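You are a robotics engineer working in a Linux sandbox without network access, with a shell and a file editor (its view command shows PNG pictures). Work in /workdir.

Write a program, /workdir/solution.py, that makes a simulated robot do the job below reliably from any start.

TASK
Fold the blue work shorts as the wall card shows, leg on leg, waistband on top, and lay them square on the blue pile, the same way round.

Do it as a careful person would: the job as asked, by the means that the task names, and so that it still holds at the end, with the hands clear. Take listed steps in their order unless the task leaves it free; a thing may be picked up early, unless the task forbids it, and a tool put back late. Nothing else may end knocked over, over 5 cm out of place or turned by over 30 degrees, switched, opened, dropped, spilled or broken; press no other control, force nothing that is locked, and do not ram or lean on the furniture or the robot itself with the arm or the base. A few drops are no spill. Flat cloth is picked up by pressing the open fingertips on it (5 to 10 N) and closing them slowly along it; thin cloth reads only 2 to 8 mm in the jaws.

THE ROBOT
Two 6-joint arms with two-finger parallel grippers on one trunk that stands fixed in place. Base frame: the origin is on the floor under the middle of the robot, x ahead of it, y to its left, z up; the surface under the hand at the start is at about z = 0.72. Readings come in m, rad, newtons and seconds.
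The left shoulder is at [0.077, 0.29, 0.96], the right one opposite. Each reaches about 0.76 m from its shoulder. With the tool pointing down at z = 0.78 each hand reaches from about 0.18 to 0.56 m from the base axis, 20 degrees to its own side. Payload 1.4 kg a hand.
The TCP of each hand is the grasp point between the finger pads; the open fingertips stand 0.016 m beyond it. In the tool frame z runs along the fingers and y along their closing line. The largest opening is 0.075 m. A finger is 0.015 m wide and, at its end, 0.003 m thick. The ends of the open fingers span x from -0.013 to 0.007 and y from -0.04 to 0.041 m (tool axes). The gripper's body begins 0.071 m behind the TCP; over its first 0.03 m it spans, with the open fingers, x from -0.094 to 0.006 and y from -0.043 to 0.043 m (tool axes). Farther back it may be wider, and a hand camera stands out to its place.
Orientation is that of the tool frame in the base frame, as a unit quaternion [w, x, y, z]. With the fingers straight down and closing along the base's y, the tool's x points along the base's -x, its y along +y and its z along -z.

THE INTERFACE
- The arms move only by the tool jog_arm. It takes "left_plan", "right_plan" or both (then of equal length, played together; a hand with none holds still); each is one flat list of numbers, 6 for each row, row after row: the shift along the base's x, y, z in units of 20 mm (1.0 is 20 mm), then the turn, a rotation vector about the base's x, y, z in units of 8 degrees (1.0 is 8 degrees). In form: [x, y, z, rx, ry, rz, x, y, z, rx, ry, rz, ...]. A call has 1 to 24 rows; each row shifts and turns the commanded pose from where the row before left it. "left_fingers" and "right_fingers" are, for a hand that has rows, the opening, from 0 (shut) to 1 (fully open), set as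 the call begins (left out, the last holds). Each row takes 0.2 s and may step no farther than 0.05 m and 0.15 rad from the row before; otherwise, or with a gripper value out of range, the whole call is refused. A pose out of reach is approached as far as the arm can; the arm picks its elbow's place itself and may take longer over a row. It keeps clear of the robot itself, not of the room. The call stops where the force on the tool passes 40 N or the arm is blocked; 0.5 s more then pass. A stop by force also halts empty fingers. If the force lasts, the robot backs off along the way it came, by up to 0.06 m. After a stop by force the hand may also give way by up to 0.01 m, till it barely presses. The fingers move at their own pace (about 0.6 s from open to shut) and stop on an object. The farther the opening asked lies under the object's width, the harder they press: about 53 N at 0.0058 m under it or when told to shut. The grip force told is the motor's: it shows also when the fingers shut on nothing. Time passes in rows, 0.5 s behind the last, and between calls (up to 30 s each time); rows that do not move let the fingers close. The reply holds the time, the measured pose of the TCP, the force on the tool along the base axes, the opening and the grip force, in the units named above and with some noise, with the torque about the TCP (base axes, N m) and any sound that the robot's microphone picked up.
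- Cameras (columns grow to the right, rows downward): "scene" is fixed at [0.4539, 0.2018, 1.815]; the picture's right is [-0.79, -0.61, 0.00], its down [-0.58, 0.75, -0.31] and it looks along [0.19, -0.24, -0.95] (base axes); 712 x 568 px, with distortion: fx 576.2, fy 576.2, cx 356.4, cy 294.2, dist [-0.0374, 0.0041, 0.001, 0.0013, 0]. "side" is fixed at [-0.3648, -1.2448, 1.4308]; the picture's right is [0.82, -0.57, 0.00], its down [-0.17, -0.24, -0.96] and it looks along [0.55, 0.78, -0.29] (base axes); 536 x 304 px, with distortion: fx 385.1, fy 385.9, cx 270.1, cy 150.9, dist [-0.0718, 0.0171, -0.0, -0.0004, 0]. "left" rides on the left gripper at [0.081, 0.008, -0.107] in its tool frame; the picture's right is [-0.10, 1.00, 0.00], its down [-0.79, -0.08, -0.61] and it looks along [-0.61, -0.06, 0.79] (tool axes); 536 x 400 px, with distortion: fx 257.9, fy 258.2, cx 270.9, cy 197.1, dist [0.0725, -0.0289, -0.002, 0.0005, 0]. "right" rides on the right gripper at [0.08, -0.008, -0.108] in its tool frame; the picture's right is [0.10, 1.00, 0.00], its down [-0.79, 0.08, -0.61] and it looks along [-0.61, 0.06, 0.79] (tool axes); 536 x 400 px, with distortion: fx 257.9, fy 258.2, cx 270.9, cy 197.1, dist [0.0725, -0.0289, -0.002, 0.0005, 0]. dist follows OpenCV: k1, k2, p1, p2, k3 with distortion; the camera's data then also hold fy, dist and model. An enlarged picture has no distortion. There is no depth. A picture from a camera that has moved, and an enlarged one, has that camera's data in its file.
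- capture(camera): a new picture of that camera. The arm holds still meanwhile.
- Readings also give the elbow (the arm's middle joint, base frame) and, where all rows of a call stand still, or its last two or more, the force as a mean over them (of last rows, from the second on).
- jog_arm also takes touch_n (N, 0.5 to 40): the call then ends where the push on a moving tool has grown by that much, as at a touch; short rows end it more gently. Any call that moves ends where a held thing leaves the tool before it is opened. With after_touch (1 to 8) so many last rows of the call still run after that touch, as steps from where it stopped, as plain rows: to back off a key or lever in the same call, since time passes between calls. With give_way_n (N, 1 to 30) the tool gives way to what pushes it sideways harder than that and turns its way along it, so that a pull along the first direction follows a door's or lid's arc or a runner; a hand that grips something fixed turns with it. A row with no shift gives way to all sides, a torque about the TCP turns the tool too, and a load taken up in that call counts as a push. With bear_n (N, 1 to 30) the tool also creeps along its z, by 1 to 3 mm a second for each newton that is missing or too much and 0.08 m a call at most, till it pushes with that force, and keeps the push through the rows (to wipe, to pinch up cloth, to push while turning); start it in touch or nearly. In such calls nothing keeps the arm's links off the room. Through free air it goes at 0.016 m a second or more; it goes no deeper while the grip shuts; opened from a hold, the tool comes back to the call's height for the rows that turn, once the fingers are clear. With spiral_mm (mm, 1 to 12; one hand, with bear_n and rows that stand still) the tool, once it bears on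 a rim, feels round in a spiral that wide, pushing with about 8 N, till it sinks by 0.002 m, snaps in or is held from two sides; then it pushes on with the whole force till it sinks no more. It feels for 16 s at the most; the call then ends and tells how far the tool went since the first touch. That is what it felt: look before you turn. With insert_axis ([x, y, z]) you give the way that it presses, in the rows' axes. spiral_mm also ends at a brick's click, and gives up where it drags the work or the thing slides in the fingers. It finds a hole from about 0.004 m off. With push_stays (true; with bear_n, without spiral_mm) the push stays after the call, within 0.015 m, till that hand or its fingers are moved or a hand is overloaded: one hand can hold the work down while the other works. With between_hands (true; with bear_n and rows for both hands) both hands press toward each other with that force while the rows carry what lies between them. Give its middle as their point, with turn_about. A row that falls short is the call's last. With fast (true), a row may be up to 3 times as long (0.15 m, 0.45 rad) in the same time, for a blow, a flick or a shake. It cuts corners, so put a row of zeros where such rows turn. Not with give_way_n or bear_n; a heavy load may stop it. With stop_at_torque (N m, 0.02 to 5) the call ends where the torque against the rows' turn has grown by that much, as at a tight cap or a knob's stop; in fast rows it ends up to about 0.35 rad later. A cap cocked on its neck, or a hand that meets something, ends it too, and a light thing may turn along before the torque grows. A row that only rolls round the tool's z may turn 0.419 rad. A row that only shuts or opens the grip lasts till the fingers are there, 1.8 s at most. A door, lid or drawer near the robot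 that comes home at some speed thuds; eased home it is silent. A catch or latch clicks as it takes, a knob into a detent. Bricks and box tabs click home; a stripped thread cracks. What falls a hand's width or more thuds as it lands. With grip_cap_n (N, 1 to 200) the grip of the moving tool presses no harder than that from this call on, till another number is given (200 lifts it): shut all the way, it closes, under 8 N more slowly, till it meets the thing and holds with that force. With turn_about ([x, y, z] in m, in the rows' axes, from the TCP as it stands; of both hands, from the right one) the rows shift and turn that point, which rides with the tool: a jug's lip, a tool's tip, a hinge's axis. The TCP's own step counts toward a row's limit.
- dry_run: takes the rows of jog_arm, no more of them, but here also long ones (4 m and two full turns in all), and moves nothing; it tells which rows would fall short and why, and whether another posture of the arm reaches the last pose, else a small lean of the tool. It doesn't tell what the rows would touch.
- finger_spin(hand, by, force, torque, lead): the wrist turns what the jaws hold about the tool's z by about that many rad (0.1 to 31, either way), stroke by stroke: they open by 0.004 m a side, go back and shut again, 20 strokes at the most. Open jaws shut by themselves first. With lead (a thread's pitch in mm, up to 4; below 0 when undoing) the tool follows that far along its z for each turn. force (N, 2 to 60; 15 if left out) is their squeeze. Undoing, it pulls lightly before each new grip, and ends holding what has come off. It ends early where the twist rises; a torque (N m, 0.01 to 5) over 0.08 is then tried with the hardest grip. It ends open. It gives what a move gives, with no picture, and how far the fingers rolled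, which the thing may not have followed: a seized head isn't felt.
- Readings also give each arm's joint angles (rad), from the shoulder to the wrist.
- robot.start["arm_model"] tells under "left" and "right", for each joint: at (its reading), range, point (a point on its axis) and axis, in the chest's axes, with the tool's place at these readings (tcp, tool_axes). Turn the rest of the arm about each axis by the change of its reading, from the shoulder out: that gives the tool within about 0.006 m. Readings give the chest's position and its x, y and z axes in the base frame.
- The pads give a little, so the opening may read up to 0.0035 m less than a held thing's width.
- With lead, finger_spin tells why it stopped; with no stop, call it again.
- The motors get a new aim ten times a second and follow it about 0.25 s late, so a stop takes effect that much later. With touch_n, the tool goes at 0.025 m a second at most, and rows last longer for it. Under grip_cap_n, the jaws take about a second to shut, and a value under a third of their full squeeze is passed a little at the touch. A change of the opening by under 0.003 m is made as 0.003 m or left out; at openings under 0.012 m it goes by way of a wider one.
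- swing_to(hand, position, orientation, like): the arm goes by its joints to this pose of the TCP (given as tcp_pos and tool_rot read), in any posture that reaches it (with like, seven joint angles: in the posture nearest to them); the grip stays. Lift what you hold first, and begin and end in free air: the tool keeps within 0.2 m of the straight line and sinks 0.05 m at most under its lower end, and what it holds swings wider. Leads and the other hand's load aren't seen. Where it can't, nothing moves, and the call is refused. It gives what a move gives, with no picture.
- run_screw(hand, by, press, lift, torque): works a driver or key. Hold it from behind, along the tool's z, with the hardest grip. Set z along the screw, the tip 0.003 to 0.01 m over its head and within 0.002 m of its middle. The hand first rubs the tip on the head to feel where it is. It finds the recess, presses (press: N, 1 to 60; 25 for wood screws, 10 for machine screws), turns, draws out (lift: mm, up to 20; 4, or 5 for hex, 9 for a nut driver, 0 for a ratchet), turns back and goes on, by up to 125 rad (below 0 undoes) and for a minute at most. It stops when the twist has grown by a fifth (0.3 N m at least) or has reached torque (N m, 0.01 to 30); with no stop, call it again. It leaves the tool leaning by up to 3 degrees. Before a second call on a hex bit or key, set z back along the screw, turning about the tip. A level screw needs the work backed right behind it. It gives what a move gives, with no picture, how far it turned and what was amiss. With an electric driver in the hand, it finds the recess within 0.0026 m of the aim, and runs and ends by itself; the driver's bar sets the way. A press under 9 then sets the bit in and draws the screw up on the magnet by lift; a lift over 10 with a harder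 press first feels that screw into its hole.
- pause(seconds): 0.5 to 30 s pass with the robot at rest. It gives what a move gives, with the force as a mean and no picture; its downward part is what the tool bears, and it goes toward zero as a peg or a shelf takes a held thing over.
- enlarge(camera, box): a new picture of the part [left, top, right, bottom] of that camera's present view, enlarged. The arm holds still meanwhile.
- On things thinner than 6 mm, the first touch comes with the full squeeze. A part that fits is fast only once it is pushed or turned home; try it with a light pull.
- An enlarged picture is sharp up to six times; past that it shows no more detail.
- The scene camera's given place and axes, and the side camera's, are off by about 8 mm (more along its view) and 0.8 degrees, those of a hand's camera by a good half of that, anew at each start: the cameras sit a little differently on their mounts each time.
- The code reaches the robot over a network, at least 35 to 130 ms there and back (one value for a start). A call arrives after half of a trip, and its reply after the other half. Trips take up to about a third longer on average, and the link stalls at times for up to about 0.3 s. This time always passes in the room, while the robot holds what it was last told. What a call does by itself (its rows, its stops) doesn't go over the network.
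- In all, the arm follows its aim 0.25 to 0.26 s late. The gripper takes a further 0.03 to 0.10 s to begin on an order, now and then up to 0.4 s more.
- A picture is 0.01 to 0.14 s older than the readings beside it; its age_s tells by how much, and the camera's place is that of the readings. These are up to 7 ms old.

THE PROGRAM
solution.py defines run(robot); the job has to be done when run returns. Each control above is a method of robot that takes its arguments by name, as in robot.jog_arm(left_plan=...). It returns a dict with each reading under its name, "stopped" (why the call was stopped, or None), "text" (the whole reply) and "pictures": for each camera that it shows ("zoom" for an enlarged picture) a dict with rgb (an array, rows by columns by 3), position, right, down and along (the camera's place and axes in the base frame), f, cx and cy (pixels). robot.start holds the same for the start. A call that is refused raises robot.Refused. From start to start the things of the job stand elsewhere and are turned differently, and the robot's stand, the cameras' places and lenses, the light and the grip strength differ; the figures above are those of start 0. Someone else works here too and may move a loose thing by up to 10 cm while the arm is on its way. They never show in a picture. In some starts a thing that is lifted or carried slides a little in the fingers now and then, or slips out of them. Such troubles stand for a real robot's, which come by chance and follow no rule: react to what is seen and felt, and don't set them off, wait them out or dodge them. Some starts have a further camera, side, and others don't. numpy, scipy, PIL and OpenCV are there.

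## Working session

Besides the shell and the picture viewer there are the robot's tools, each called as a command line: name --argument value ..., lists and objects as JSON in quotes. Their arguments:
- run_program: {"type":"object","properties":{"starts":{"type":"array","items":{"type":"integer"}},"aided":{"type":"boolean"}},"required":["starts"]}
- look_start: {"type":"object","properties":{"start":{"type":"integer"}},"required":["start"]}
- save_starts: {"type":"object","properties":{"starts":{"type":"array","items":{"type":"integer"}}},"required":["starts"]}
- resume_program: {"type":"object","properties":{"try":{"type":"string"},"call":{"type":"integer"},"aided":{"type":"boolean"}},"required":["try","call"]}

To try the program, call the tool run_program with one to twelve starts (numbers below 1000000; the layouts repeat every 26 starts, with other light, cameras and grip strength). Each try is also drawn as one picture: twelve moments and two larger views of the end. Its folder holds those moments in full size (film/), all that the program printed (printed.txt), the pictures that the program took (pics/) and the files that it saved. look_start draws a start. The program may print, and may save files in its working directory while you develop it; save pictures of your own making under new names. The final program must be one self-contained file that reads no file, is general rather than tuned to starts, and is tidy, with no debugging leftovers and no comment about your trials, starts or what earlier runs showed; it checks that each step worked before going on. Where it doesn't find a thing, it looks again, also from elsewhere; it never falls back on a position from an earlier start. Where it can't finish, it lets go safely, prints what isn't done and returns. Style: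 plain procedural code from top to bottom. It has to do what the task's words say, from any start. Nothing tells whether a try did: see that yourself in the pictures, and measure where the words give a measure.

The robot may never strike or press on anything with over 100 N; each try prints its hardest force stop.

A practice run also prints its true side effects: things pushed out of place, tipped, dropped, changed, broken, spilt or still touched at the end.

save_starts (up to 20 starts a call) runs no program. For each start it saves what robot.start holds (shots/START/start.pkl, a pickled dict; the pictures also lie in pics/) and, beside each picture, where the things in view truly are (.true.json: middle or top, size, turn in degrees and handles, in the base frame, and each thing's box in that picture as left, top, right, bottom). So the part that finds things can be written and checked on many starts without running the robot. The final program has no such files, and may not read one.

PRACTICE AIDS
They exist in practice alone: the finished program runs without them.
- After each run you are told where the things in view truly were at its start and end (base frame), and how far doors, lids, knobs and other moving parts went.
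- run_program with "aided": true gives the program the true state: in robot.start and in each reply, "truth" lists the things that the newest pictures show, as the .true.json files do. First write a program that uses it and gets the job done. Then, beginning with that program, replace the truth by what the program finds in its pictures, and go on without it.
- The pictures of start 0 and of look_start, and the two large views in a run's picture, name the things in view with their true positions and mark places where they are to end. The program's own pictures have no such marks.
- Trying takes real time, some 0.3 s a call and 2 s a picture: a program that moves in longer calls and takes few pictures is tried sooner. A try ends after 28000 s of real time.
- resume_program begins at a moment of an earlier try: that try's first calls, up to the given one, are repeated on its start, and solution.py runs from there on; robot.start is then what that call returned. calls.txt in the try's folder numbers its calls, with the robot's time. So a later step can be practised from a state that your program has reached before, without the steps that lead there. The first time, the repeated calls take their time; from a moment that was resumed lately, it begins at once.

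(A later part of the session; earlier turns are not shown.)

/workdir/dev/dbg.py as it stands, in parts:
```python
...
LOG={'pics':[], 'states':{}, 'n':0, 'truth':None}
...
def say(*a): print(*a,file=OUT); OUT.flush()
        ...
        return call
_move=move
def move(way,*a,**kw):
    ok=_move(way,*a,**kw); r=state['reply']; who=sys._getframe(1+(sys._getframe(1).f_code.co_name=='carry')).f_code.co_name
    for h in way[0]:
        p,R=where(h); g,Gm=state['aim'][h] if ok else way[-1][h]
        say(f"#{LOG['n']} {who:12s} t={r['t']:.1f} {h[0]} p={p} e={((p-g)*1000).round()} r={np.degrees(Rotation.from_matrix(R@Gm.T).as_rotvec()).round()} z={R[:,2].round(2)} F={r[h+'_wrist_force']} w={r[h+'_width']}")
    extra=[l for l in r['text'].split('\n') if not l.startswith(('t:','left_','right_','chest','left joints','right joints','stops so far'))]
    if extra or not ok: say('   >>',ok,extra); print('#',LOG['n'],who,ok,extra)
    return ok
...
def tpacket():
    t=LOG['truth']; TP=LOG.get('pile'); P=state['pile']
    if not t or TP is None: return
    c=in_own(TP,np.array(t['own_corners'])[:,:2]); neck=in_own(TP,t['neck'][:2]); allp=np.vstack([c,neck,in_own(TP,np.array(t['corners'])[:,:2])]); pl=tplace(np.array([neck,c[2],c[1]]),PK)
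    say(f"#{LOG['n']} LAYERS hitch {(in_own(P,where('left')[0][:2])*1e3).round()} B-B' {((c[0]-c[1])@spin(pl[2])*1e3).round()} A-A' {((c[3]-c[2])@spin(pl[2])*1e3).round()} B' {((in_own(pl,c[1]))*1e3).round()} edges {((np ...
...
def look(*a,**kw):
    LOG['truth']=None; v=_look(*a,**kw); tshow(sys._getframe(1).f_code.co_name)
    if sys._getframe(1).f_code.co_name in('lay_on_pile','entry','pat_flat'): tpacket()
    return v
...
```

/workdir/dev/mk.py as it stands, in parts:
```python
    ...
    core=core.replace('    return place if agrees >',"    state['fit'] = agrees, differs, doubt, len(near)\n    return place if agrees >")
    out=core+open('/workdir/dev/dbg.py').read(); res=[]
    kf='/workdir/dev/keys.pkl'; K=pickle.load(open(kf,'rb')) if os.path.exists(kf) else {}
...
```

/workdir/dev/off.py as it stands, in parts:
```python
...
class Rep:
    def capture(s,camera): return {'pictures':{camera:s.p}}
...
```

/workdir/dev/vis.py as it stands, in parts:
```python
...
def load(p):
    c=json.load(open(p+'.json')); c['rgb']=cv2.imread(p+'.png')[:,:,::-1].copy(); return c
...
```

```bash
cd /workdir && python dev/k11.py 069; python dev/k20.py 069 2>/dev/null | head -3; for s in 213 219 263; do echo == $s; grep -E 'survey|err' runs/069_start$s/log.txt | head -3;  awk '/ fold_in_half /{f=1} {a[NR]=$0} f&&!d{for(i=NR-12;i<NR;i++)print a[i]; d=1} f&&n++<6' runs/069_start$s/log.txt | cut -c1-190; done; cat runs/067_start213/printed.txt runs/068_start213/printed.txt
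```

```text
069_start213 headings [0.2 0.7 0.4] edges [-5. -1. -6.  1.] size [-1.  1.] mid [-4. -1.] centre [-21.  23.] nl [-144.  151.] nr [-142. -119.] own [-100.  118.] top 0.779
069_start219 headings [-3.  -4.2 -4.9] edges [ -9. -11.  -6.  -5.] size [-11.  -4.] mid [-7. -9.] centre [-25.  12.] nl [-125.  154.] nr [-148. -119.] own [-88. 121.] top 0.784
069_start263 headings [1.3 2.1 1.1] edges [ 2. 17.  2.  7.] size [ -1. -13.] mid [3. 9.] centre [-13.  34.] nl [-137.  155.] nr [-132. -105.] own [-89. 118.] top 0.779
[-0.5 -0.5 -1.1 -4.5 -5.2 -3.  -0.3] [1.8 2.7 2.7 4.9 5.7 4.4 7.5]
069 263 L 3  217.6  -41.8  214.8 -226.1  206.3  209.4    7.5    9.0  -12.9  -27.6  461.0  149.0    6.8   19.9    1.6    0.2   57.0 -145.0
069 213 L 5  214.9  -39.7  217.7 -226.4  206.0  209.1    8.1    6.7  -10.7  -24.7  477.0  149.0    9.5   19.0    3.5    0.5   53.0 -152.0
069 219 L11  228.2  -45.8  217.5 -231.4  208.4  210.1    8.3    8.3   -8.5  -14.0  472.0  159.0   13.6   10.7   10.5    1.1   58.0 -147.0
== 213
#3 survey       t=2.1 l p=[0.255 0.26  1.05 ] e=[ 0. -0. -0.] r=[0. 0. 0.] z=[ 0.3  -0.14 -0.94] F=[-0.7, -0.8, -3.7] w=0.0751
#3 survey       t=2.1 r p=[ 0.256 -0.259  1.047] e=[ 1.  1. -3.] r=[0. 0. 0.] z=[ 0.31  0.15 -0.94] F=[-0.1, 1.6, 0.3] w=0.0751
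#7 survey       t=5.0 l p=[0.397 0.261 1.008] e=[-3.  1. -2.] r=[-0.  0.  1.] z=[ 0.3   0.   -0.95] F=[2.0, 0.1, -0.2] w=0.0751
#136 stand_back   t=169.4 r p=[ 0.254 -0.262  1.054] e=[-1. -2.  4.] r=[ 0. -0. -0.] z=[ 0.36  0.15 -0.92] F=[-2.0, 1.1, -3.0] w=0.0751
#137 hover        t=173.8 l p=[0.473 0.157 0.795] e=[ 3. -1.  5.] r=[ 0. -1. -0.] z=[-0.   -0.08 -1.  ] F=[3.4, -1.3, 0.2] w=0.0745
#137 hover        t=173.8 r p=[ 0.435 -0.05   0.792] e=[ 2. -1.  2.] r=[-0. -0. -0.] z=[ 0.06  0.34 -0.94] F=[1.1, 0.5, 1.7] w=0.0751
#140 TRUTH approach [[0.221, -0.067, 0.733], [0.214, -0.085, 0.72], [0.706, -0.055, 0.724], [0.704, -0.045, 0.739]] top 0.745 centre [0.483 0.05 ] open 0.52
#140 locate find_strip ['s', 'l', 'r'] guess [  0.275   0.23  -10.669] -> [  0.274   0.227 -10.233] agree 0.63 differ 0.00 doubt [0.049 0.018 0.091] n 433
#140 locate find_again ['s', 'l', 'r'] guess [  0.274   0.227 -10.233] -> [  0.274   0.227 -10.395] agree 0.42 differ 0.00 doubt [0.069 0.038 0.197] n 155
#141 press        t=176.0 l p=[0.468 0.157 0.723] e=[-2.  1.  0.] r=[-0.  0. -0.] z=[-0.02 -0.09 -1.  ] F=[1.4, -0.5, 2.5] w=0.0745
#141 press        t=176.0 r p=[ 0.434 -0.049  0.732] e=[-0.  2.  9.] r=[ 0.  0. -0.] z=[ 0.06  0.34 -0.94] F=[0.0, 0.2, 7.5] w=0.0751
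#142 press        t=178.0 l p=[0.469 0.155 0.719] e=[-1. -1. -4.] r=[-1.  0. -0.] z=[-0.02 -0.1  -1.  ] F=[-3.7, 1.3, 7.5] w=0.0742
#142 press        t=178.0 r p=[ 0.434 -0.047  0.732] e=[-1.  3.  9.] r=[ 0.  0. -0.] z=[ 0.06  0.34 -0.94] F=[-5.8, -5.8, 9.6] w=0.0751
#143 pinch        t=180.6 l p=[0.477 0.149 0.718] e=[ 8. -7. -5.] r=[-2. -1.  0.] z=[ 0.   -0.13 -0.99] F=[-2.7, 1.5, 10.4] w=0.0081
#143 pinch        t=180.6 r p=[ 0.445 -0.035  0.732] e=[11. 16.  9.] r=[ 2. -2.  0.] z=[ 0.09  0.37 -0.92] F=[-2.9, -1.9, 9.0] w=0.0067
#144 fold_in_half t=181.8 l p=[0.478 0.155 0.786] e=[ -3.  -1. -34.] r=[-1.  1.  1.] z=[ 0.1  -0.12 -0.99] F=[0.8, 0.0, -1.8] w=0.0078
#144 fold_in_half t=181.8 r p=[ 0.437 -0.041  0.798] e=[ -6.   9. -22.] r=[0. 1. 1.] z=[ 0.17  0.32 -0.93] F=[1.8, 0.9, -2.8] w=0.0064
#145 fold_in_half t=184.9 l p=[0.671 0.089 1.029] e=[ -7.   0. -11.] r=[1. 2. 0.] z=[ 0.72 -0.45 -0.53] F=[-7.6, 1.0, -2.3] w=0.0078
#145 fold_in_half t=184.9 r p=[ 0.585 -0.095  1.041] e=[-0.  4.  1.] r=[0. 1. 1.] z=[ 0.87 -0.04 -0.48] F=[-0.8, -0.4, -1.0] w=0.0064
#146 fold_in_half t=189.7 l p=[0.401 0.223 0.765] e=[ 1. -3.  5.] r=[ 0. -1. -0.] z=[ 0.42 -0.3  -0.86] F=[1.2, 0.1, 1.2] w=0.0078
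#146 fold_in_half t=189.7 r p=[0.314 0.034 0.768] e=[ 7. -4.  8.] r=[-0. -1. -0.] z=[ 0.59  0.09 -0.8 ] F=[0.5, -1.0, -1.0] w=0.0061
== 219
#3 survey       t=2.0 l p=[0.255 0.26  1.047] e=[ 0.  0. -3.] r=[ 0.  0. -0.] z=[ 0.31 -0.14 -0.94] F=[-0.1, -1.4, 0.8] w=0.0749
#3 survey       t=2.0 r p=[ 0.256 -0.257  1.048] e=[ 1.  3. -2.] r=[-0. -0.  0.] z=[ 0.31  0.14 -0.94] F=[0.8, 0.8, 2.4] w=0.0749
#7 survey       t=5.1 l p=[0.299 0.29  1.01 ] e=[-1.  0.  0.] r=[-0.  0.  0.] z=[ 0.3  -0.   -0.95] F=[-2.6, -1.1, -1.3] w=0.0749
#132 stand_back   t=166.9 r p=[ 0.256 -0.263  1.049] e=[ 1. -3. -1.] r=[ 0. -0. -0.] z=[ 0.31  0.15 -0.94] F=[-0.8, 1.0, -2.0] w=0.0749
#133 hover        t=171.4 l p=[0.45  0.168 0.794] e=[-0.  1.  4.] r=[-0. -1. -0.] z=[-0.   -0.09 -1.  ] F=[-1.2, 0.3, 1.4] w=0.0749
#133 hover        t=171.4 r p=[ 0.425 -0.043  0.797] e=[ 0. -1.  7.] r=[ 0. -0. -1.] z=[ 0.05  0.34 -0.94] F=[-1.8, -1.3, 1.8] w=0.0749
#136 TRUTH approach [[0.218, -0.068, 0.732], [0.206, -0.077, 0.722], [0.696, -0.028, 0.725], [0.701, -0.015, 0.738]] top 0.746 centre [0.468 0.059] open 0.49
#136 locate find_strip ['s', 'l', 'r'] guess [ 0.252  0.228 -7.585] -> [ 0.251  0.231 -7.4  ] agree 0.90 differ 0.00 doubt [0.065 0.023 0.145] n 499
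#136 locate find_again ['s', 'l', 'r'] guess [ 0.251  0.231 -7.4  ] -> [ 0.257  0.235 -8.764] agree 1.00 differ 0.00 doubt [0.069 0.05  0.24 ] n 216
#137 press        t=173.8 l p=[0.452 0.168 0.729] e=[ 0. -2.  6.] r=[-0.  0.  0.] z=[-0.01 -0.09 -1.  ] F=[-0.2, 0.5, 5.1] w=0.0749
#137 press        t=173.8 r p=[ 0.422 -0.038  0.723] e=[0. 1. 0.] r=[ 0. -0.  0.] z=[ 0.05  0.34 -0.94] F=[-3.2, -1.4, 3.8] w=0.0749
#138 press        t=175.9 l p=[0.453 0.166 0.728] e=[ 2. -3.  5.] r=[-1. -0.  0.] z=[-0.01 -0.1  -0.99] F=[-3.7, 2.2, 9.3] w=0.0749
#138 press        t=175.9 r p=[ 0.425 -0.033  0.722] e=[ 3.  5. -1.] r=[ 0. -0.  0.] z=[ 0.05  0.34 -0.94] F=[-0.1, -1.2, 7.5] w=0.0749
#139 pinch        t=181.7 l p=[0.472 0.159 0.727] e=[ 21. -11.   4.] r=[-3. -4.  0.] z=[ 0.05 -0.14 -0.99] F=[-1.7, 0.6, 11.6] w=0.0083
#139 pinch        t=181.7 r p=[ 0.434 -0.023  0.721] e=[12. 15. -2.] r=[ 1. -2.  0.] z=[ 0.08  0.36 -0.93] F=[-2.7, -2.9, 12.4] w=0.0083
#140 fold_in_half t=183.0 l p=[0.46  0.168 0.792] e=[ -2.  -1. -28.] r=[-0.  1.  0.] z=[ 0.11 -0.11 -0.99] F=[-1.4, -0.3, -0.9] w=0.0076
#140 fold_in_half t=183.0 r p=[ 0.428 -0.029  0.785] e=[ -3.   9. -35.] r=[-0.  1.  0.] z=[ 0.16  0.31 -0.94] F=[5.0, 2.9, -2.2] w=0.0083
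#141 fold_in_half t=186.4 l p=[0.694 0.139 1.025] e=[ -7.   2. -15.] r=[1. 3. 0.] z=[ 0.79 -0.28 -0.54] F=[-8.2, 1.7, -3.1] w=0.0076
#141 fold_in_half t=186.4 r p=[ 0.645 -0.065  1.028] e=[ -5.   2. -12.] r=[-0.  2.  1.] z=[ 0.86  0.14 -0.5 ] F=[-2.7, -1.0, -1.5] w=0.0079
#142 fold_in_half t=191.3 l p=[0.403 0.209 0.765] e=[ 3. -3.  5.] r=[ 0. -1. -0.] z=[ 0.48 -0.2  -0.85] F=[1.0, -1.5, 1.6] w=0.0073
#142 fold_in_half t=191.3 r p=[0.354 0.012 0.768] e=[4. 4. 8.] r=[ 1. -1.  0.] z=[ 0.55  0.23 -0.8 ] F=[1.5, 0.9, 1.4] w=0.0079
== 263
#3 survey       t=2.0 l p=[0.258 0.259 1.049] e=[ 3. -1. -1.] r=[ 0. -0.  0.] z=[ 0.32 -0.14 -0.94] F=[0.4, -0.1, 1.4] w=0.075
#3 survey       t=2.0 r p=[ 0.257 -0.259  1.05 ] e=[ 2.  1. -0.] r=[-0. -0. -0.] z=[ 0.32  0.14 -0.94] F=[1.9, 0.1, 3.6] w=0.075
#7 survey       t=5.0 l p=[0.31  0.255 1.012] e=[-1. -0.  2.] r=[-0.  0.  0.] z=[ 0.3  -0.   -0.95] F=[-0.2, -1.7, 1.3] w=0.075
#132 stand_back   t=158.9 r p=[ 0.253 -0.26   1.05 ] e=[-2.  0.  0.] r=[-0.  0.  0.] z=[ 0.31  0.14 -0.94] F=[-0.1, 1.5, -1.8] w=0.0749
#133 hover        t=163.2 l p=[0.455 0.158 0.798] e=[ 2. -0.  8.] r=[ 0.  0. -0.] z=[-0.02 -0.08 -1.  ] F=[-4.7, 1.1, 1.9] w=0.075
#133 hover        t=163.2 r p=[ 0.409 -0.048  0.8  ] e=[ 2. -1. 10.] r=[ 1. -0. -0.] z=[ 0.08  0.34 -0.94] F=[-1.8, -2.1, 1.6] w=0.0749
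#136 TRUTH approach [[0.193, -0.053, 0.735], [0.187, -0.072, 0.723], [0.68, -0.061, 0.724], [0.68, -0.054, 0.737]] top 0.746 centre [0.458 0.047] open 0.51
#136 locate find_strip ['s', 'l', 'r'] guess [  0.26    0.239 -13.   ] -> [  0.258   0.24  -12.689] agree 0.78 differ 0.01 doubt [0.045 0.018 0.084] n 487
#136 locate find_again ['s', 'l', 'r'] guess [  0.258   0.24  -12.689] -> [  0.259   0.24  -12.959] agree 0.86 differ 0.00 doubt [0.068 0.034 0.181] n 211
#137 press        t=165.5 l p=[0.451 0.158 0.727] e=[ 0. -3.  4.] r=[-0.  0.  0.] z=[-0.02 -0.09 -1.  ] F=[-4.1, 1.9, 5.3] w=0.0749
#137 press        t=165.5 r p=[ 0.408 -0.043  0.726] e=[2. 1. 3.] r=[ 0. -0.  0.] z=[ 0.07  0.34 -0.94] F=[-2.1, -2.2, 5.9] w=0.0749
#138 press        t=167.5 l p=[0.451 0.156 0.726] e=[ 0. -5.  3.] r=[-1.  0.  0.] z=[-0.02 -0.11 -0.99] F=[-4.5, 2.0, 9.1] w=0.0749
#138 press        t=167.5 r p=[ 0.409 -0.041  0.725] e=[3. 3. 2.] r=[ 0. -0.  0.] z=[ 0.07  0.34 -0.94] F=[-3.7, -3.6, 8.9] w=0.0749
#139 pinch        t=170.3 l p=[0.461 0.149 0.726] e=[ 11. -11.   3.] r=[-3. -2.  0.] z=[ 0.01 -0.14 -0.99] F=[0.0, 0.8, 10.5] w=0.0075
#139 pinch        t=170.3 r p=[ 0.417 -0.03   0.725] e=[12. 15.  2.] r=[ 2. -2.  0.] z=[ 0.1   0.37 -0.93] F=[-1.1, -1.5, 11.5] w=0.009
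#140 fold_in_half t=171.4 l p=[0.457 0.156 0.794] e=[ -4.  -4. -26.] r=[-1.  1. -0.] z=[ 0.1  -0.13 -0.99] F=[0.9, -1.5, -2.2] w=0.0074
#140 fold_in_half t=171.4 r p=[ 0.413 -0.037  0.793] e=[ -2.   7. -27.] r=[-0.  1.  1.] z=[ 0.18  0.3  -0.93] F=[-0.2, 0.1, -2.2] w=0.0088
#141 fold_in_half t=174.7 l p=[0.663 0.058 1.025] e=[ -5.   4. -15.] r=[1. 3. 0.] z=[ 0.71 -0.46 -0.54] F=[-9.1, 2.7, -4.4] w=0.007
#141 fold_in_half t=174.7 r p=[ 0.571 -0.129  1.035] e=[-2.  4. -5.] r=[-0.  1.  1.] z=[ 0.87 -0.05 -0.49] F=[4.0, 3.1, 0.5] w=0.0086
#142 fold_in_half t=179.5 l p=[0.398 0.193 0.766] e=[ 5. -3.  6.] r=[-1. -1. -0.] z=[ 0.42 -0.31 -0.85] F=[2.5, -1.4, -0.6] w=0.007
#142 fold_in_half t=179.5 r p=[0.302 0.009 0.766] e=[5. 1. 6.] r=[ 1. -1. -0.] z=[ 0.59  0.1  -0.8 ] F=[0.1, 2.4, -1.4] w=0.0085
t: 187.4
left_tcp_pos: [0.4933, 0.1493, 0.7399]
left_tool_rot: [-0.016, -0.638, 0.766, -0.076]
left_wrist_force: [-1.3, 0.1, 8.6]
left_mean force: [-0.43, 1.33, 9.9]
left_wrist_torque: [0.14, -0.03, -0.02]
left_width: 0.0084
left_grasp_force: 43.2
left_joint angles: [0.195, 0.904, 0.0, 1.546, 0.592, 1.45, 1.592]
left_elbow: [0.2831, 0.256, 1.1231]
right_tcp_pos: [0.4382, -0.0482, 0.7379]
right_tool_rot: [0.115, -0.597, 0.785, 0.119]
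right_wrist_force: [-3.4, -1.7, 10.6]
right_mean force: [-2.58, -1.88, 10.39]
right_wrist_torque: [-0.01, -0.02, 0.06]
right_width: 0.0072
right_grasp_force: 39.8
right_joint angles: [0.555, 0.902, 0.0, 1.506, 0.52, 1.312, -0.716]
right_elbow: [0.2529, -0.18, 1.1241]
left joints allow a turn about the tool's z of: [3.84, -0.349]
right joints allow a turn about the tool's z of: [2.793, -1.222]
chest position: [-0.0004, -0.0, 0.9599]
chest axes: [[1.0, 0.0, 0.0004], [0.0, 1.0, 0.0], [-0.0004, 0.0, 1.0]]
[{'name': 'blue work shorts', 'centre': [0.497, 0.054, 0.727], 'corners': [[0.71, -0.042, 0.725], [0.736, 0.146, 0.739], [0.313, 0.204, 0.722], [0.254, -0.074, 0.722]], 'top_z': 0.756, 'own_corners': [[0.26, -0.047, 0.743], [0.254, -0.074, 0.722], [0.71, -0.042, 0.725], [0.699, -0.039, 0.74]], 'lies_open': 0.45, 'neck': [0.736, 0.146, 0.739]}]
t: 191.9
left_tcp_pos: [0.6576, 0.0999, 1.0478]
left_tool_rot: [0.236, -0.438, 0.749, -0.439]
left_wrist_force: [-7.8, -0.1, -4.8]
left_wrist_torque: [0.05, 0.11, -0.06]
left_width: 0.007
left_grasp_force: 33.8
left_joint angles: [0.173, 0.698, 0.0, 1.084, 0.349, 1.248, 1.412]
left_elbow: [0.2467, 0.2669, 1.1622]
right_tcp_pos: [0.5705, -0.0966, 1.0323]
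right_tool_rot: [0.365, -0.513, 0.707, -0.322]
right_wrist_force: [-3.9, -2.2, -1.3]
right_wrist_torque: [-0.03, 0.11, -0.05]
right_width: 0.0061
right_grasp_force: 33.9
right_joint angles: [0.6, 0.511, 0.0, 1.365, 0.37, 2.147, -0.939]
right_elbow: [0.183, -0.2161, 1.19]
left joints allow a turn about the tool's z of: [3.491, -0.524]
right joints allow a turn about the tool's z of: [2.967, -1.047]
chest position: [0.0001, -0.0, 0.9599]
chest axes: [[1.0, 0.0, -0.0001], [0.0, 1.0, 0.0], [0.0001, 0.0, 1.0]]
[{'name': 'blue work shorts', 'centre': [0.637, -0.003, 0.933], 'corners': [[0.573, -0.166, 0.862], [0.75, 0.096, 0.809], [0.668, 0.121, 1.04], [0.548, -0.139, 0.889]], 'top_z': 1.055, 'own_corners': [[0.551, -0.124, 0.861], [0.573, -0.166, 0.862], [0.65, -0.049, 0.774], [0.683, -0.073, 0.812]], 'lies_open': 0.12, 'neck': [0.744, 0.103, 0.806]}]
```

```bash
cd /workdir && cat > solution.py <<'E'
def run(robot):
    r=robot.pause(seconds=0.5)
    print({k:r[k] for k in ('left_tcp_pos','right_tcp_pos','left_width','right_width')})
    r=robot.capture(camera='scene')
    print([t for t in r['truth'] if 'own_corners' in t])
    robot.capture(camera='left'); robot.capture(camera='right')
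E
python - <<'E'
import pickle
L=pickle.load(open('/workdir/runs/069_start213/log.pkl','rb'))
print([t for p in L['pics'] if p['n']==138 for t in p['truth'] if 'own_corners' in t])
for n in (142,143): print({k:v for k,v in L['states'][n][1].items() if 'tcp' in k})
E
```

```text
[{'name': 'blue work shorts', 'centre': [0.488, 0.053, 0.725], 'corners': [[0.711, -0.052, 0.724], [0.749, 0.14, 0.728], [0.283, 0.209, 0.723], [0.219, -0.082, 0.72]], 'top_z': 0.745, 'own_corners': [[0.226, -0.064, 0.733], [0.219, -0.082, 0.72], [0.711, -0.052, 0.724], [0.709, -0.042, 0.739]], 'lies_open': 0.52, 'neck': [0.749, 0.14, 0.728]}]
{'left_tcp_pos': [0.4751, 0.1567, 0.7404], 'right_tcp_pos': [0.4279, -0.0576, 0.7394]}
{'left_tcp_pos': [0.4831, 0.1512, 0.7401], 'right_tcp_pos': [0.4387, -0.046, 0.7382]}
```

resume_program --try "066_start213" --call 151 --aided true

```text
start 213: the program ran to its end; ended at 186 s after 4 calls; force stops 0; side effects: work shorts is still touched; picture: runs/070_start213/film.png
truly, at the start (base frame, m): blue work shorts middle [0.548, 0.026, 0.723], its own corners (two of the hem, then the upper outer ends) [[0.315, 0.346, 0.727], [0.306, -0.288, 0.727], [0.787, -0.176, 0.727], [0.792, 0.217, 0.731]], the middle of its top edge [0.79, 0.022, 0.722], 100% lying open; folded blue work shorts middle [0.485, 0.569, 0.744], turned -93.0 degrees
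truly, at the end (base frame, m): blue work shorts middle [0.49, 0.052, 0.725], its own corners (two of the hem, then the upper outer ends) [[0.231, -0.052, 0.743], [0.223, -0.077, 0.72], [0.715, -0.05, 0.724], [0.709, -0.047, 0.739]], the middle of its top edge [0.751, 0.139, 0.731], 50% lying open; folded blue work shorts middle [0.485, 0.569, 0.744], turned -93.0 degrees; folded blue work shorts middle [0.464, 0.572, 0.728], turned -96.0 degrees
{'left_tcp_pos': [0.4818, 0.1565, 0.7403], 'right_tcp_pos': [0.4322, -0.0572, 0.7394], 'left_width': 0.0742, 'right_width': 0.0751}
[{'name': 'blue work shorts', 'centre': [0.49, 0.052, 0.725], 'corners': [[0.715, -0.05, 0.724], [0.751, 0.139, 0.731], [0.28, 0.201, 0.722], [0.223, -0.077, 0.72]], 'top_z': 0.745, 'own_corners': [[0.231, -0.052, 0.743], [0.223, -0.077, 0.72], [0.715, -0.05, 0.724], [0.709, -0.047, 0.739]], 'lies_open': 0.5, 'neck': [0.751, 0.139, 0.731]}]
```

resume_program --try "069_start213" --call 143 --aided true

```text
start 213: the program ran to its end; ended at 182 s after 4 calls; force stops 0; side effects: work shorts is still touched; picture: runs/071_start213/film.png
truly, at the start (base frame, m): blue work shorts middle [0.548, 0.026, 0.723], its own corners (two of the hem, then the upper outer ends) [[0.315, 0.346, 0.727], [0.306, -0.288, 0.727], [0.787, -0.176, 0.727], [0.792, 0.217, 0.731]], the middle of its top edge [0.79, 0.022, 0.722], 100% lying open; folded blue work shorts middle [0.485, 0.569, 0.744], turned -93.0 degrees
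truly, at the end (base frame, m): blue work shorts middle [0.496, 0.053, 0.727], its own corners (two of the hem, then the upper outer ends) [[0.271, -0.064, 0.734], [0.26, -0.083, 0.723], [0.696, -0.052, 0.724], [0.693, -0.042, 0.74]], the middle of its top edge [0.734, 0.139, 0.73], 45% lying open; folded blue work shorts middle [0.485, 0.569, 0.744], turned -93.0 degrees; folded blue work shorts middle [0.464, 0.572, 0.728], turned -96.0 degrees
{'left_tcp_pos': [0.4835, 0.1511, 0.7398], 'right_tcp_pos': [0.4387, -0.0459, 0.7383], 'left_width': 0.0081, 'right_width': 0.0067}
[{'name': 'blue work shorts', 'centre': [0.496, 0.053, 0.727], 'corners': [[0.696, -0.052, 0.724], [0.734, 0.139, 0.73], [0.313, 0.196, 0.722], [0.26, -0.083, 0.723]], 'top_z': 0.762, 'own_corners': [[0.271, -0.064, 0.734], [0.26, -0.083, 0.723], [0.696, -0.052, 0.724], [0.693, -0.042, 0.74]], 'lies_open': 0.45, 'neck': [0.734, 0.139, 0.73]}]
```

```bash
cd /workdir && cat dev/k11.py; for r in 052 053 062 063 069; do python dev/k11.py $r | cut -c1-175; done; grep -E 'TOW|LAYERS|locate lay_on|pile err|locate find_pile' runs/069_start219/log.txt runs/069_start263/log.txt | cut -c14-230
```

```text
"final placing in the true pile frame"
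exec(open('/workdir/dev/off.py').read())
import re
rows=[]
for R in sys.argv[1:]:
  for d in sorted(glob.glob(f'/workdir/runs/{R}_*'),key=lambda s:int(s.split('start')[1])):
    L=pickle.load(open(d+'/log.pkl','rb')); T=open(d+'/log.txt').read().split('\n'); TP=L.get('pile')
    tr={p['n']:t for p in L['pics'] for t in p['truth'] or [] if 'own_corners' in t}
    t=tr[max(tr)]
    if t['lies_open']>0.4: print(d,'not folded'); continue
    o=in_own(TP,np.array(t['own_corners']+[t['neck']]+t['corners'])[:,:2])*1e3; B,B1,A1,A,N=o[:5]; K=o[5:]
    nl=K[np.argmin(K[:,0]-K[:,1])]; nr=K[np.argmin(K[:,0]+K[:,1])]
    hs=[direction(N-(A+A1)/2)-90,direction(N-nl),direction(nl-nr)-90]; h=np.mean(hs[:2])
    lo,hi=o.min(0),o.max(0); q=o@spin(h); size=q.max(0)-q.min(0); mid=spin(h)@((q.max(0)+q.min(0))/2)
    tow=[l for l in T if l.startswith('TOW')]; own=np.array(re.findall(r'\[(.*?)\]',tow[-1])[1].split(),float)*1e3 if tow else np.zeros(2)
    print(f"{d.split('/')[-1]:12s} headings {np.round(hs,1)} edges {(np.r_[lo,hi]-[-139,-158.5,139,158.5]).round()} size {(size-(278,317)).round()} mid {mid.round()} centre {(in_own(TP,t['centre'][:2])*1e3).round()} nl {nl.round()} nr {nr.round()} own {own.round()} top {t['top_z']}")
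    rows.append([*hs,*(size-(278,317)),*mid])
r=np.array(rows); print(r.mean(0).round(1),r.std(0).round(1))
052_start30  headings [-0.5 -2.  -1.5] edges [16. -8. -1.  7.] size [-19.  11.] mid [ 9. -1.] centre [-8. 23.] nl [-116.  165.] nr [-123. -128.] own [-83. 127.] top 0.782
052_start33  headings [2.5 0.7 0.4] edges [ 9. 12.  2.  2.] size [ -6. -10.] mid [4. 6.] centre [-13.  25.] nl [-130.  156.] nr [-128. -119.] own [-90. 105.] top 0.781
052_start34  headings [-1.9 -2.5 -2.4] edges [ 1. -5.  2.  9.] size [-8.  7.] mid [ 2. -0.] centre [-12.  28.] nl [-126.  167.] nr [-138. -119.] own [-90. 122.] top 0.781
052_start37  headings [3.4 2.  5.6] edges [12.  5.  6. -6.] size [-16. -15.] mid [11. -5.] centre [-2. 14.] nl [-127.  140.] nr [-100. -135.] own [-87.  99.] top 0.784
052_start39  headings [-2.  -0.6 -1.6] edges [ -7.  -8. -10.  -7.] size [-9.  3.] mid [-9. -6.] centre [-24.  22.] nl [-139.  151.] nr [-146. -130.] own [-82. 119.] top 0.779
052_start40  headings [-1.2 -3.3 -4.9] edges [-7. -1. -1.  7.] size [3. 1.] mid [-1.  1.] centre [-18.  22.] nl [-122.  165.] nr [-146. -113.] own [-91. 118.] top 0.782
052_start42  headings [-2.2 -3.6 -1.7] edges [ 3.  7.  0. 10.] size [-7. -7.] mid [-0.  7.] centre [-18.  27.] nl [-127.  169.] nr [-136. -104.] own [-92. 120.] top 0.783
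052_start43  headings [0.7 0.4 0.4] edges [ 4.  4. -1.  9.] size [-6.  5.] mid [2. 6.] centre [-17.  30.] nl [-135.  166.] nr [-133. -117.] own [-87. 121.] top 0.782
052_start53  headings [-0.5 -0.2 -2.4] edges [ 4. -1. -3.  8.] size [-8.  8.] mid [1. 3.] centre [-14.  30.] nl [-124.  166.] nr [-135. -113.] own [-88. 126.] top 0.783
052_start54  headings [3.3 4.  2.8] edges [4. 4. 2. 9.] size [-9. -0.] mid [5. 1.] centre [-15.  27.] nl [-135.  148.] nr [-122. -123.] own [-83. 116.] top 0.781
052_start55  headings [-1.  -1.2  3.9] edges [ 3. 16. -4.  8.] size [ -5. -12.] mid [-3. 12.] centre [-13.  31.] nl [-136.  167.] nr [-117. -114.] own [-91. 118.] top 0.782
052_start61  headings [ 1.7  1.6 -1.4] edges [ 9. -1. -0. 16.] size [-6. 14.] mid [2. 5.] centre [-12.  33.] nl [-123.  163.] nr [-130. -121.] own [-83. 136.] top 0.778
[ 0.2 -0.4 -0.2 -8.   0.5  2.   2.4] [2.  2.2 2.9 5.2 9.  5.1 5. ]
062_start0   headings [-1.6 -2.8 -3.9] edges [-3.  0. -2.  7.] size [-4.  1.] mid [-1.  2.] centre [-16.  25.] nl [-123.  165.] nr [-142. -114.] own [-90. 122.] top 0.782
062_start9   headings [-3.8 -4.7 -5.2] edges [  3. -19.   9. -10.] size [-13.  -3.] mid [  6. -17.] centre [-10.   5.] nl [-110.  149.] nr [-136. -134.] own [-94. 126.] top 0.
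062_start11  headings [-0.9  1.6  3. ] edges [ -8.  15.  -2. -23.] size [  4. -38.] mid [-5. -5.] centre [-16.  11.] nl [-147.  125.] nr [-134. -115.] own [-95.  96.] top 0.78
062_start18  headings [-1.8 -2.5 -2.8] edges [-7. -8. -2.  3.] size [2. 5.] mid [-2. -5.] centre [-20.  21.] nl [-133.  161.] nr [-146. -119.] own [-85. 124.] top 0.781
062_start20  headings [1.8 0.1 0.3] edges [10. 13.  2.  6.] size [-9. -5.] mid [ 5. 10.] centre [-13.  29.] nl [-129.  163.] nr [-127. -111.] own [-90. 115.] top 0.779
062_start21  headings [0.2 1.3 2.9] edges [-4. 11.  3.  0.] size [  5. -12.] mid [0. 5.] centre [-19.  26.] nl [-143.  150.] nr [-130. -113.] own [-93. 111.] top 0.783
062_start23  headings [-2.3 -2.9 -3.6] edges [ -8. -12.   3.  -1.] size [1. 4.] mid [-2. -9.] centre [-14.  19.] nl [-129.  158.] nr [-147. -116.] own [-84. 122.] top 0.782
062_start24  headings [ 1.1  0.7 -1. ] edges [ 0.  7.  1. -4.] size [  2. -12.] mid [-1.  0.] centre [-16.  22.] nl [-134.  151.] nr [-139. -120.] own [-87. 110.] top 0.782
062_start25  headings [ 3.7  1.8 -1.1] edges [ 9. -0. 10.  2.] size [ 5. -2.] mid [ 6. -4.] centre [-8. 21.] nl [-125.  147.] nr [-130. -121.] own [-87. 121.] top 0.779
062_start35  headings [ 0.1 -1.4  0.4] edges [ 12. -13.   9. -10.] size [-1.  1.] mid [ 10. -12.] centre [-9. 10.] nl [-127.  149.] nr [-125. -138.] own [-92. 125.] top 0.779
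062_start44  headings [-0.4 -0.9 -0.1] edges [ 5.  6.  7. -3.] size [  3. -11.] mid [6. 1.] centre [-16.  24.] nl [-133.  156.] nr [-134. -114.] own [-91. 116.] top 0.782
062_start45  headings [4.6 5.  5.9] edges [-3. 15.  5.  2.] size [ -7. -20.] mid [6. 1.] centre [-11.  20.] nl [-142.  135.] nr [-115. -128.] own [-94.  97.] top 0.782
[ 0.1 -0.4 -0.4 -0.9 -7.6  2.3 -2.7] [ 2.3  2.6  3.1  5.8 11.7  4.3  7.1]
063_start9   headings [-2.3 -2.  -2.4] edges [ 1. 14.  6. -2.] size [ -2. -22.] mid [4. 5.] centre [-9. 25.] nl [-127.  157.] nr [-138. -102.] own [-89. 121.] top 0.778
063_start11  headings [4.5 3.7 3.1] edges [ 7.  6.  2. 12.] size [-13.   0.] mid [6. 3.] centre [-11.  27.] nl [-132.  151.] nr [-117. -124.] own [-89. 105.] top 0.783
063_start18  headings [-3.6 -3.7 -4.7] edges [-13.   0.   2.  -2.] size [ -0. -14.] mid [-6. -4.] centre [-19.  18.] nl [-130.  156.] nr [-152. -111.] own [-87. 124.] top 0.77
063_start23  headings [-2.2 -2.9 -0.9] edges [6. 6. 8. 0.] size [  3. -10.] mid [5. 2.] centre [-8. 28.] nl [-128.  159.] nr [-133. -125.] own [-85. 121.] top 0.782
063_start24  headings [-1.4 -2.6  5.2] edges [-5.  6. -5. -2.] size [  6. -15.] mid [-8.  0.] centre [-24.  22.] nl [-144.  156.] nr [-118. -129.] own [-91. 118.] top 0.789
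063_start25  headings [ 0.8 -1.4 -0.8] edges [  8.  -0.  -1. -18.] size [-10. -17.] mid [ 4. -9.] centre [-13.   9.] nl [-127.  139.] nr [-131. -135.] own [-93. 111.] top 0.77
063_start31  headings [ 3.8  1.9 -0.4] edges [ -2. -11.   7.  13.] size [15. 19.] mid [-1. -3.] centre [-20.  24.] nl [-139.  157.] nr [-141. -132.] own [-99. 120.] top 0.778
063_start32  headings [ 0.1 -0.5 -0.1] edges [ 3.  6. -4. -3.] size [-6. -9.] mid [-1.  2.] centre [-22.  21.] nl [-136.  156.] nr [-136. -128.] own [-91. 118.] top 0.78
063_start36  headings [-2.4 -3.  -1.4] edges [  3.  -7.   3. -10.] size [ -0. -10.] mid [  2. -11.] centre [-13.  11.] nl [-129.  149.] nr [-136. -135.] own [-91. 110.] top 0.
063_start39  headings [-5.7 -5.6 -4. ] edges [-14.  -9.   5.   1.] size [ 3. -6.] mid [-9. -9.] centre [-21.  19.] nl [-133.  160.] nr [-153. -123.] own [-83. 115.] top 0.785
063_start41  headings [-0.2  0.  -0.2] edges [-4.  1. -6. -6.] size [-2. -7.] mid [-5. -2.] centre [-23.  21.] nl [-142.  153.] nr [-143. -124.] own [-91. 114.] top 0.78
063_start45  headings [2.4 1.9 2.8] edges [-2. 14.  7.  5.] size [  2. -10.] mid [4. 7.] centre [-13.  30.] nl [-141.  155.] nr [-128. -111.] own [-95. 109.] top 0.777
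[-0.5 -1.2 -0.3 -0.5 -8.3 -0.3 -1.5] [2.9 2.6 2.8 7.  9.9 5.2 5.4]
069_start213 headings [0.2 0.7 0.4] edges [-5. -1. -6.  1.] size [-1.  1.] mid [-4. -1.] centre [-21.  23.] nl [-144.  151.] nr [-142. -119.] own [-100.  118.] top 0.779
069_start219 headings [-3.  -4.2 -4.9] edges [ -9. -11.  -6.  -5.] size [-11.  -4.] mid [-7. -9.] centre [-25.  12.] nl [-125.  154.] nr [-148. -119.] own [-88. 121.] top 0.78
069_start263 headings [1.3 2.1 1.1] edges [ 2. 17.  2.  7.] size [ -1. -13.] mid [3. 9.] centre [-13.  34.] nl [-137.  155.] nr [-132. -105.] own [-89. 118.] top 0.779
[-0.5 -0.5 -1.1 -4.5 -5.2 -3.  -0.3] [1.8 2.7 2.7 4.9 5.7 4.4 7.5]
t219/log.txt:#24 locate find_pile ['s', 'l', 'r', 'l'] guess [0.379 0.605 0.354] -> [0.385 0.556 8.947] agree 0.73 differ 0.02 doubt [0.033 0.051 0.209] n 359
t219/log.txt:shorts err [1.892 4.997 0.175] pile err in frame [-1.026 -6.495  0.888]
t219/log.txt:#131 locate find_pile ['s', 'l', 'r', 'l'] guess [0.393 0.562 9.063] -> [0.392 0.564 9.059] agree 0.82 differ 0.00 doubt [0.032 0.034 0.187] n 491
t219/log.txt:#147 LAYERS hitch [ -45. -351.] B-B' [-71.  39.] A-A' [ 0. 17.] B' [  59. -144.] edges [ -11. -516.   54. -491.] heading -16.8 top 0.783
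t219/log.txt:#147 locate lay_on_pile ['s', 'l', 'r'] guess [0.392 0.564 9.059] -> [0.393 0.566 8.813] agree 0.74 differ 0.00 doubt [0.041 0.073 0.249] n 148
t219/log.txt:TOW [-0.045 -0.351] -23.0 [-0.09   0.116] umax 0.033 end heading 3.2
t219/log.txt:#150 LAYERS hitch [  18. -122.] B-B' [-71.  40.] A-A' [-0. 17.] B' [  58. -145.] edges [ -34. -275.   71. -262.] heading -39.8 top 0.818
t219/log.txt:#150 locate lay_on_pile ['s', 'r'] guess [  0.434   0.299 -36.079] -> [  0.437   0.301 -31.615] agree 0.96 differ 0.02 doubt [0.089 0.073 0.399] n 144
t219/log.txt:TOW [ 0.018 -0.122] -40.67336911435772 [-0.091  0.114] umax 0.028 end heading 3.4
t219/log.txt:#153 LAYERS hitch [ 18. -33.] B-B' [-68.  41.] A-A' [ 1. 18.] B' [  56. -148.] edges [ -16. -199.   80. -173.] heading -32.5 top 0.817
t219/log.txt:#153 locate lay_on_pile ['s', 'r'] guess [  0.447   0.391 -26.298] -> [  0.439   0.386 -24.581] agree 0.96 differ 0.02 doubt [0.109 0.092 0.466] n 125
t219/log.txt:TOW [ 0.018 -0.033] -33.64006387607425 [-0.088  0.121] umax 0.024 end heading 3.3
t219/log.txt:#172 LAYERS hitch [-143.  -79.] B-B' [-32.  11.] A-A' [-2. 20.] B' [  58. -147.] edges [ -9. -11.  -6.  -5.] heading -0.9 top 0.784
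t263/log.txt:#24 locate find_pile ['s', 'l', 'r', 'l'] guess [0.422 0.561 2.025] -> [ 0.491  0.534 -9.871] agree 0.75 differ 0.00 doubt [0.043 0.051 0.223] n 500
t263/log.txt:shorts err [ 0.368 -1.68   0.044] pile err in frame [-0.705  1.874 -0.322]
t263/log.txt:#131 locate find_pile ['s', 'l', 'r', 'l'] guess [ 0.488  0.534 -9.279] -> [ 0.488  0.534 -9.256] agree 0.76 differ 0.00 doubt [0.038 0.032 0.193] n 521
t263/log.txt:#147 LAYERS hitch [ -34. -351.] B-B' [-19.  24.] A-A' [-1. 12.] B' [  56. -146.] edges [  -3. -507.   58. -481.] heading -17.0 top 0.788
t263/log.txt:#147 locate lay_on_pile ['s', 'l', 'r'] guess [ 0.488  0.534 -9.256] -> [ 0.489  0.534 -9.211] agree 0.62 differ 0.00 doubt [0.064 0.039 0.261] n 182
t263/log.txt:TOW [-0.034 -0.351] -17.744193769242464 [-0.09   0.116] umax 0.03 end heading 3.3
t263/log.txt:#150 LAYERS hitch [  18. -120.] B-B' [-20.  22.] A-A' [-1. 11.] B' [  56. -147.] edges [ -25. -266.   77. -258.] heading -39.0 top 0.827
t263/log.txt:#150 locate lay_on_pile ['s', 'r'] guess [  0.453   0.27  -51.135] -> [  0.46    0.272 -47.183] agree 0.94 differ 0.00 doubt [0.089 0.072 0.405] n 177
t263/log.txt:TOW [ 0.018 -0.12 ] -37.927030290254166 [-0.091  0.113] umax 0.023 end heading 3.3
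t263/log.txt:#153 LAYERS hitch [ 13. -33.] B-B' [-21.  14.] A-A' [-1.  9.] B' [  54. -148.] edges [  -7. -187.   86. -170.] heading -31.7 top 0.826
t263/log.txt:#153 locate lay_on_pile ['s', 'r'] guess [  0.489   0.355 -41.598] -> [  0.488   0.352 -39.952] agree 0.96 differ 0.00 doubt [0.071 0.064 0.31 ] n 161
t263/log.txt:TOW [ 0.013 -0.033] -30.696485024110316 [-0.089  0.118] umax 0.016 end heading 3.2
t263/log.txt:#172 LAYERS hitch [-210. -135.] B-B' [-13.  10.] A-A' [-1. 15.] B' [  57. -145.] edges [ 2. 17.  2.  7.] heading 2.1 top 0.779Traceback (most recent call last):
  File "/workdir/dev/k11.py", line 7, in <module>
    L=pickle.load(open(d+'/log.pkl','rb')); T=open(d+'/log.txt').read().split('\n'); TP=L.get('pile')
                  ~~~~^^^^^^^^^^^^^^^^^^^
FileNotFoundError: [Errno 2] No such file or directory: '/workdir/runs/053_start20/log.pkl'
```

```bash
cd /workdir && cat > dev/q1.py <<'E'
_pinch=pinch
def pinch(*a):
    r=_pinch(*a)
    if sys._getframe(1).f_code.co_name=='fold_in_half': say('POSTPINCH',LOG['n'],r); look()
    return r
_carry=carry
def carry(way,step,th):
    _carry(way,step,th)
    if sys._getframe(1).f_code.co_name=='fold_in_half':
        if len(way)==1: say('TENT',LOG['n']); look()
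        if len(way)==6: say('LAID',LOG['n']); look(); tpacket()
E
sed -i "s/who=sys._getframe(1+(sys._getframe(1).f_code.co_name=='carry')).f_code.co_name/who=next(n for n in (sys._getframe(k).f_code.co_name for k in (1,2,3)) if n!='carry')/" dev/dbg.py
python - <<'E'
s=open('/workdir/dev/dbg.py').read()
s=s.replace("next(n for n in (sys._getframe(k).f_code.co_name for k in (1,2,3)) if n!='carry')","caller()")
s=s.replace("_move=move\n","def caller():\n    f=sys._getframe(2)\n    while f.f_code.co_name=='carry': f=f.f_back\n    return f.f_code.co_name\n_move=move\n")
open('/workdir/dev/dbg.py','w').write(s)
E
python dev/mk.py dev dev/q1.py
```

```text
(no output)
```

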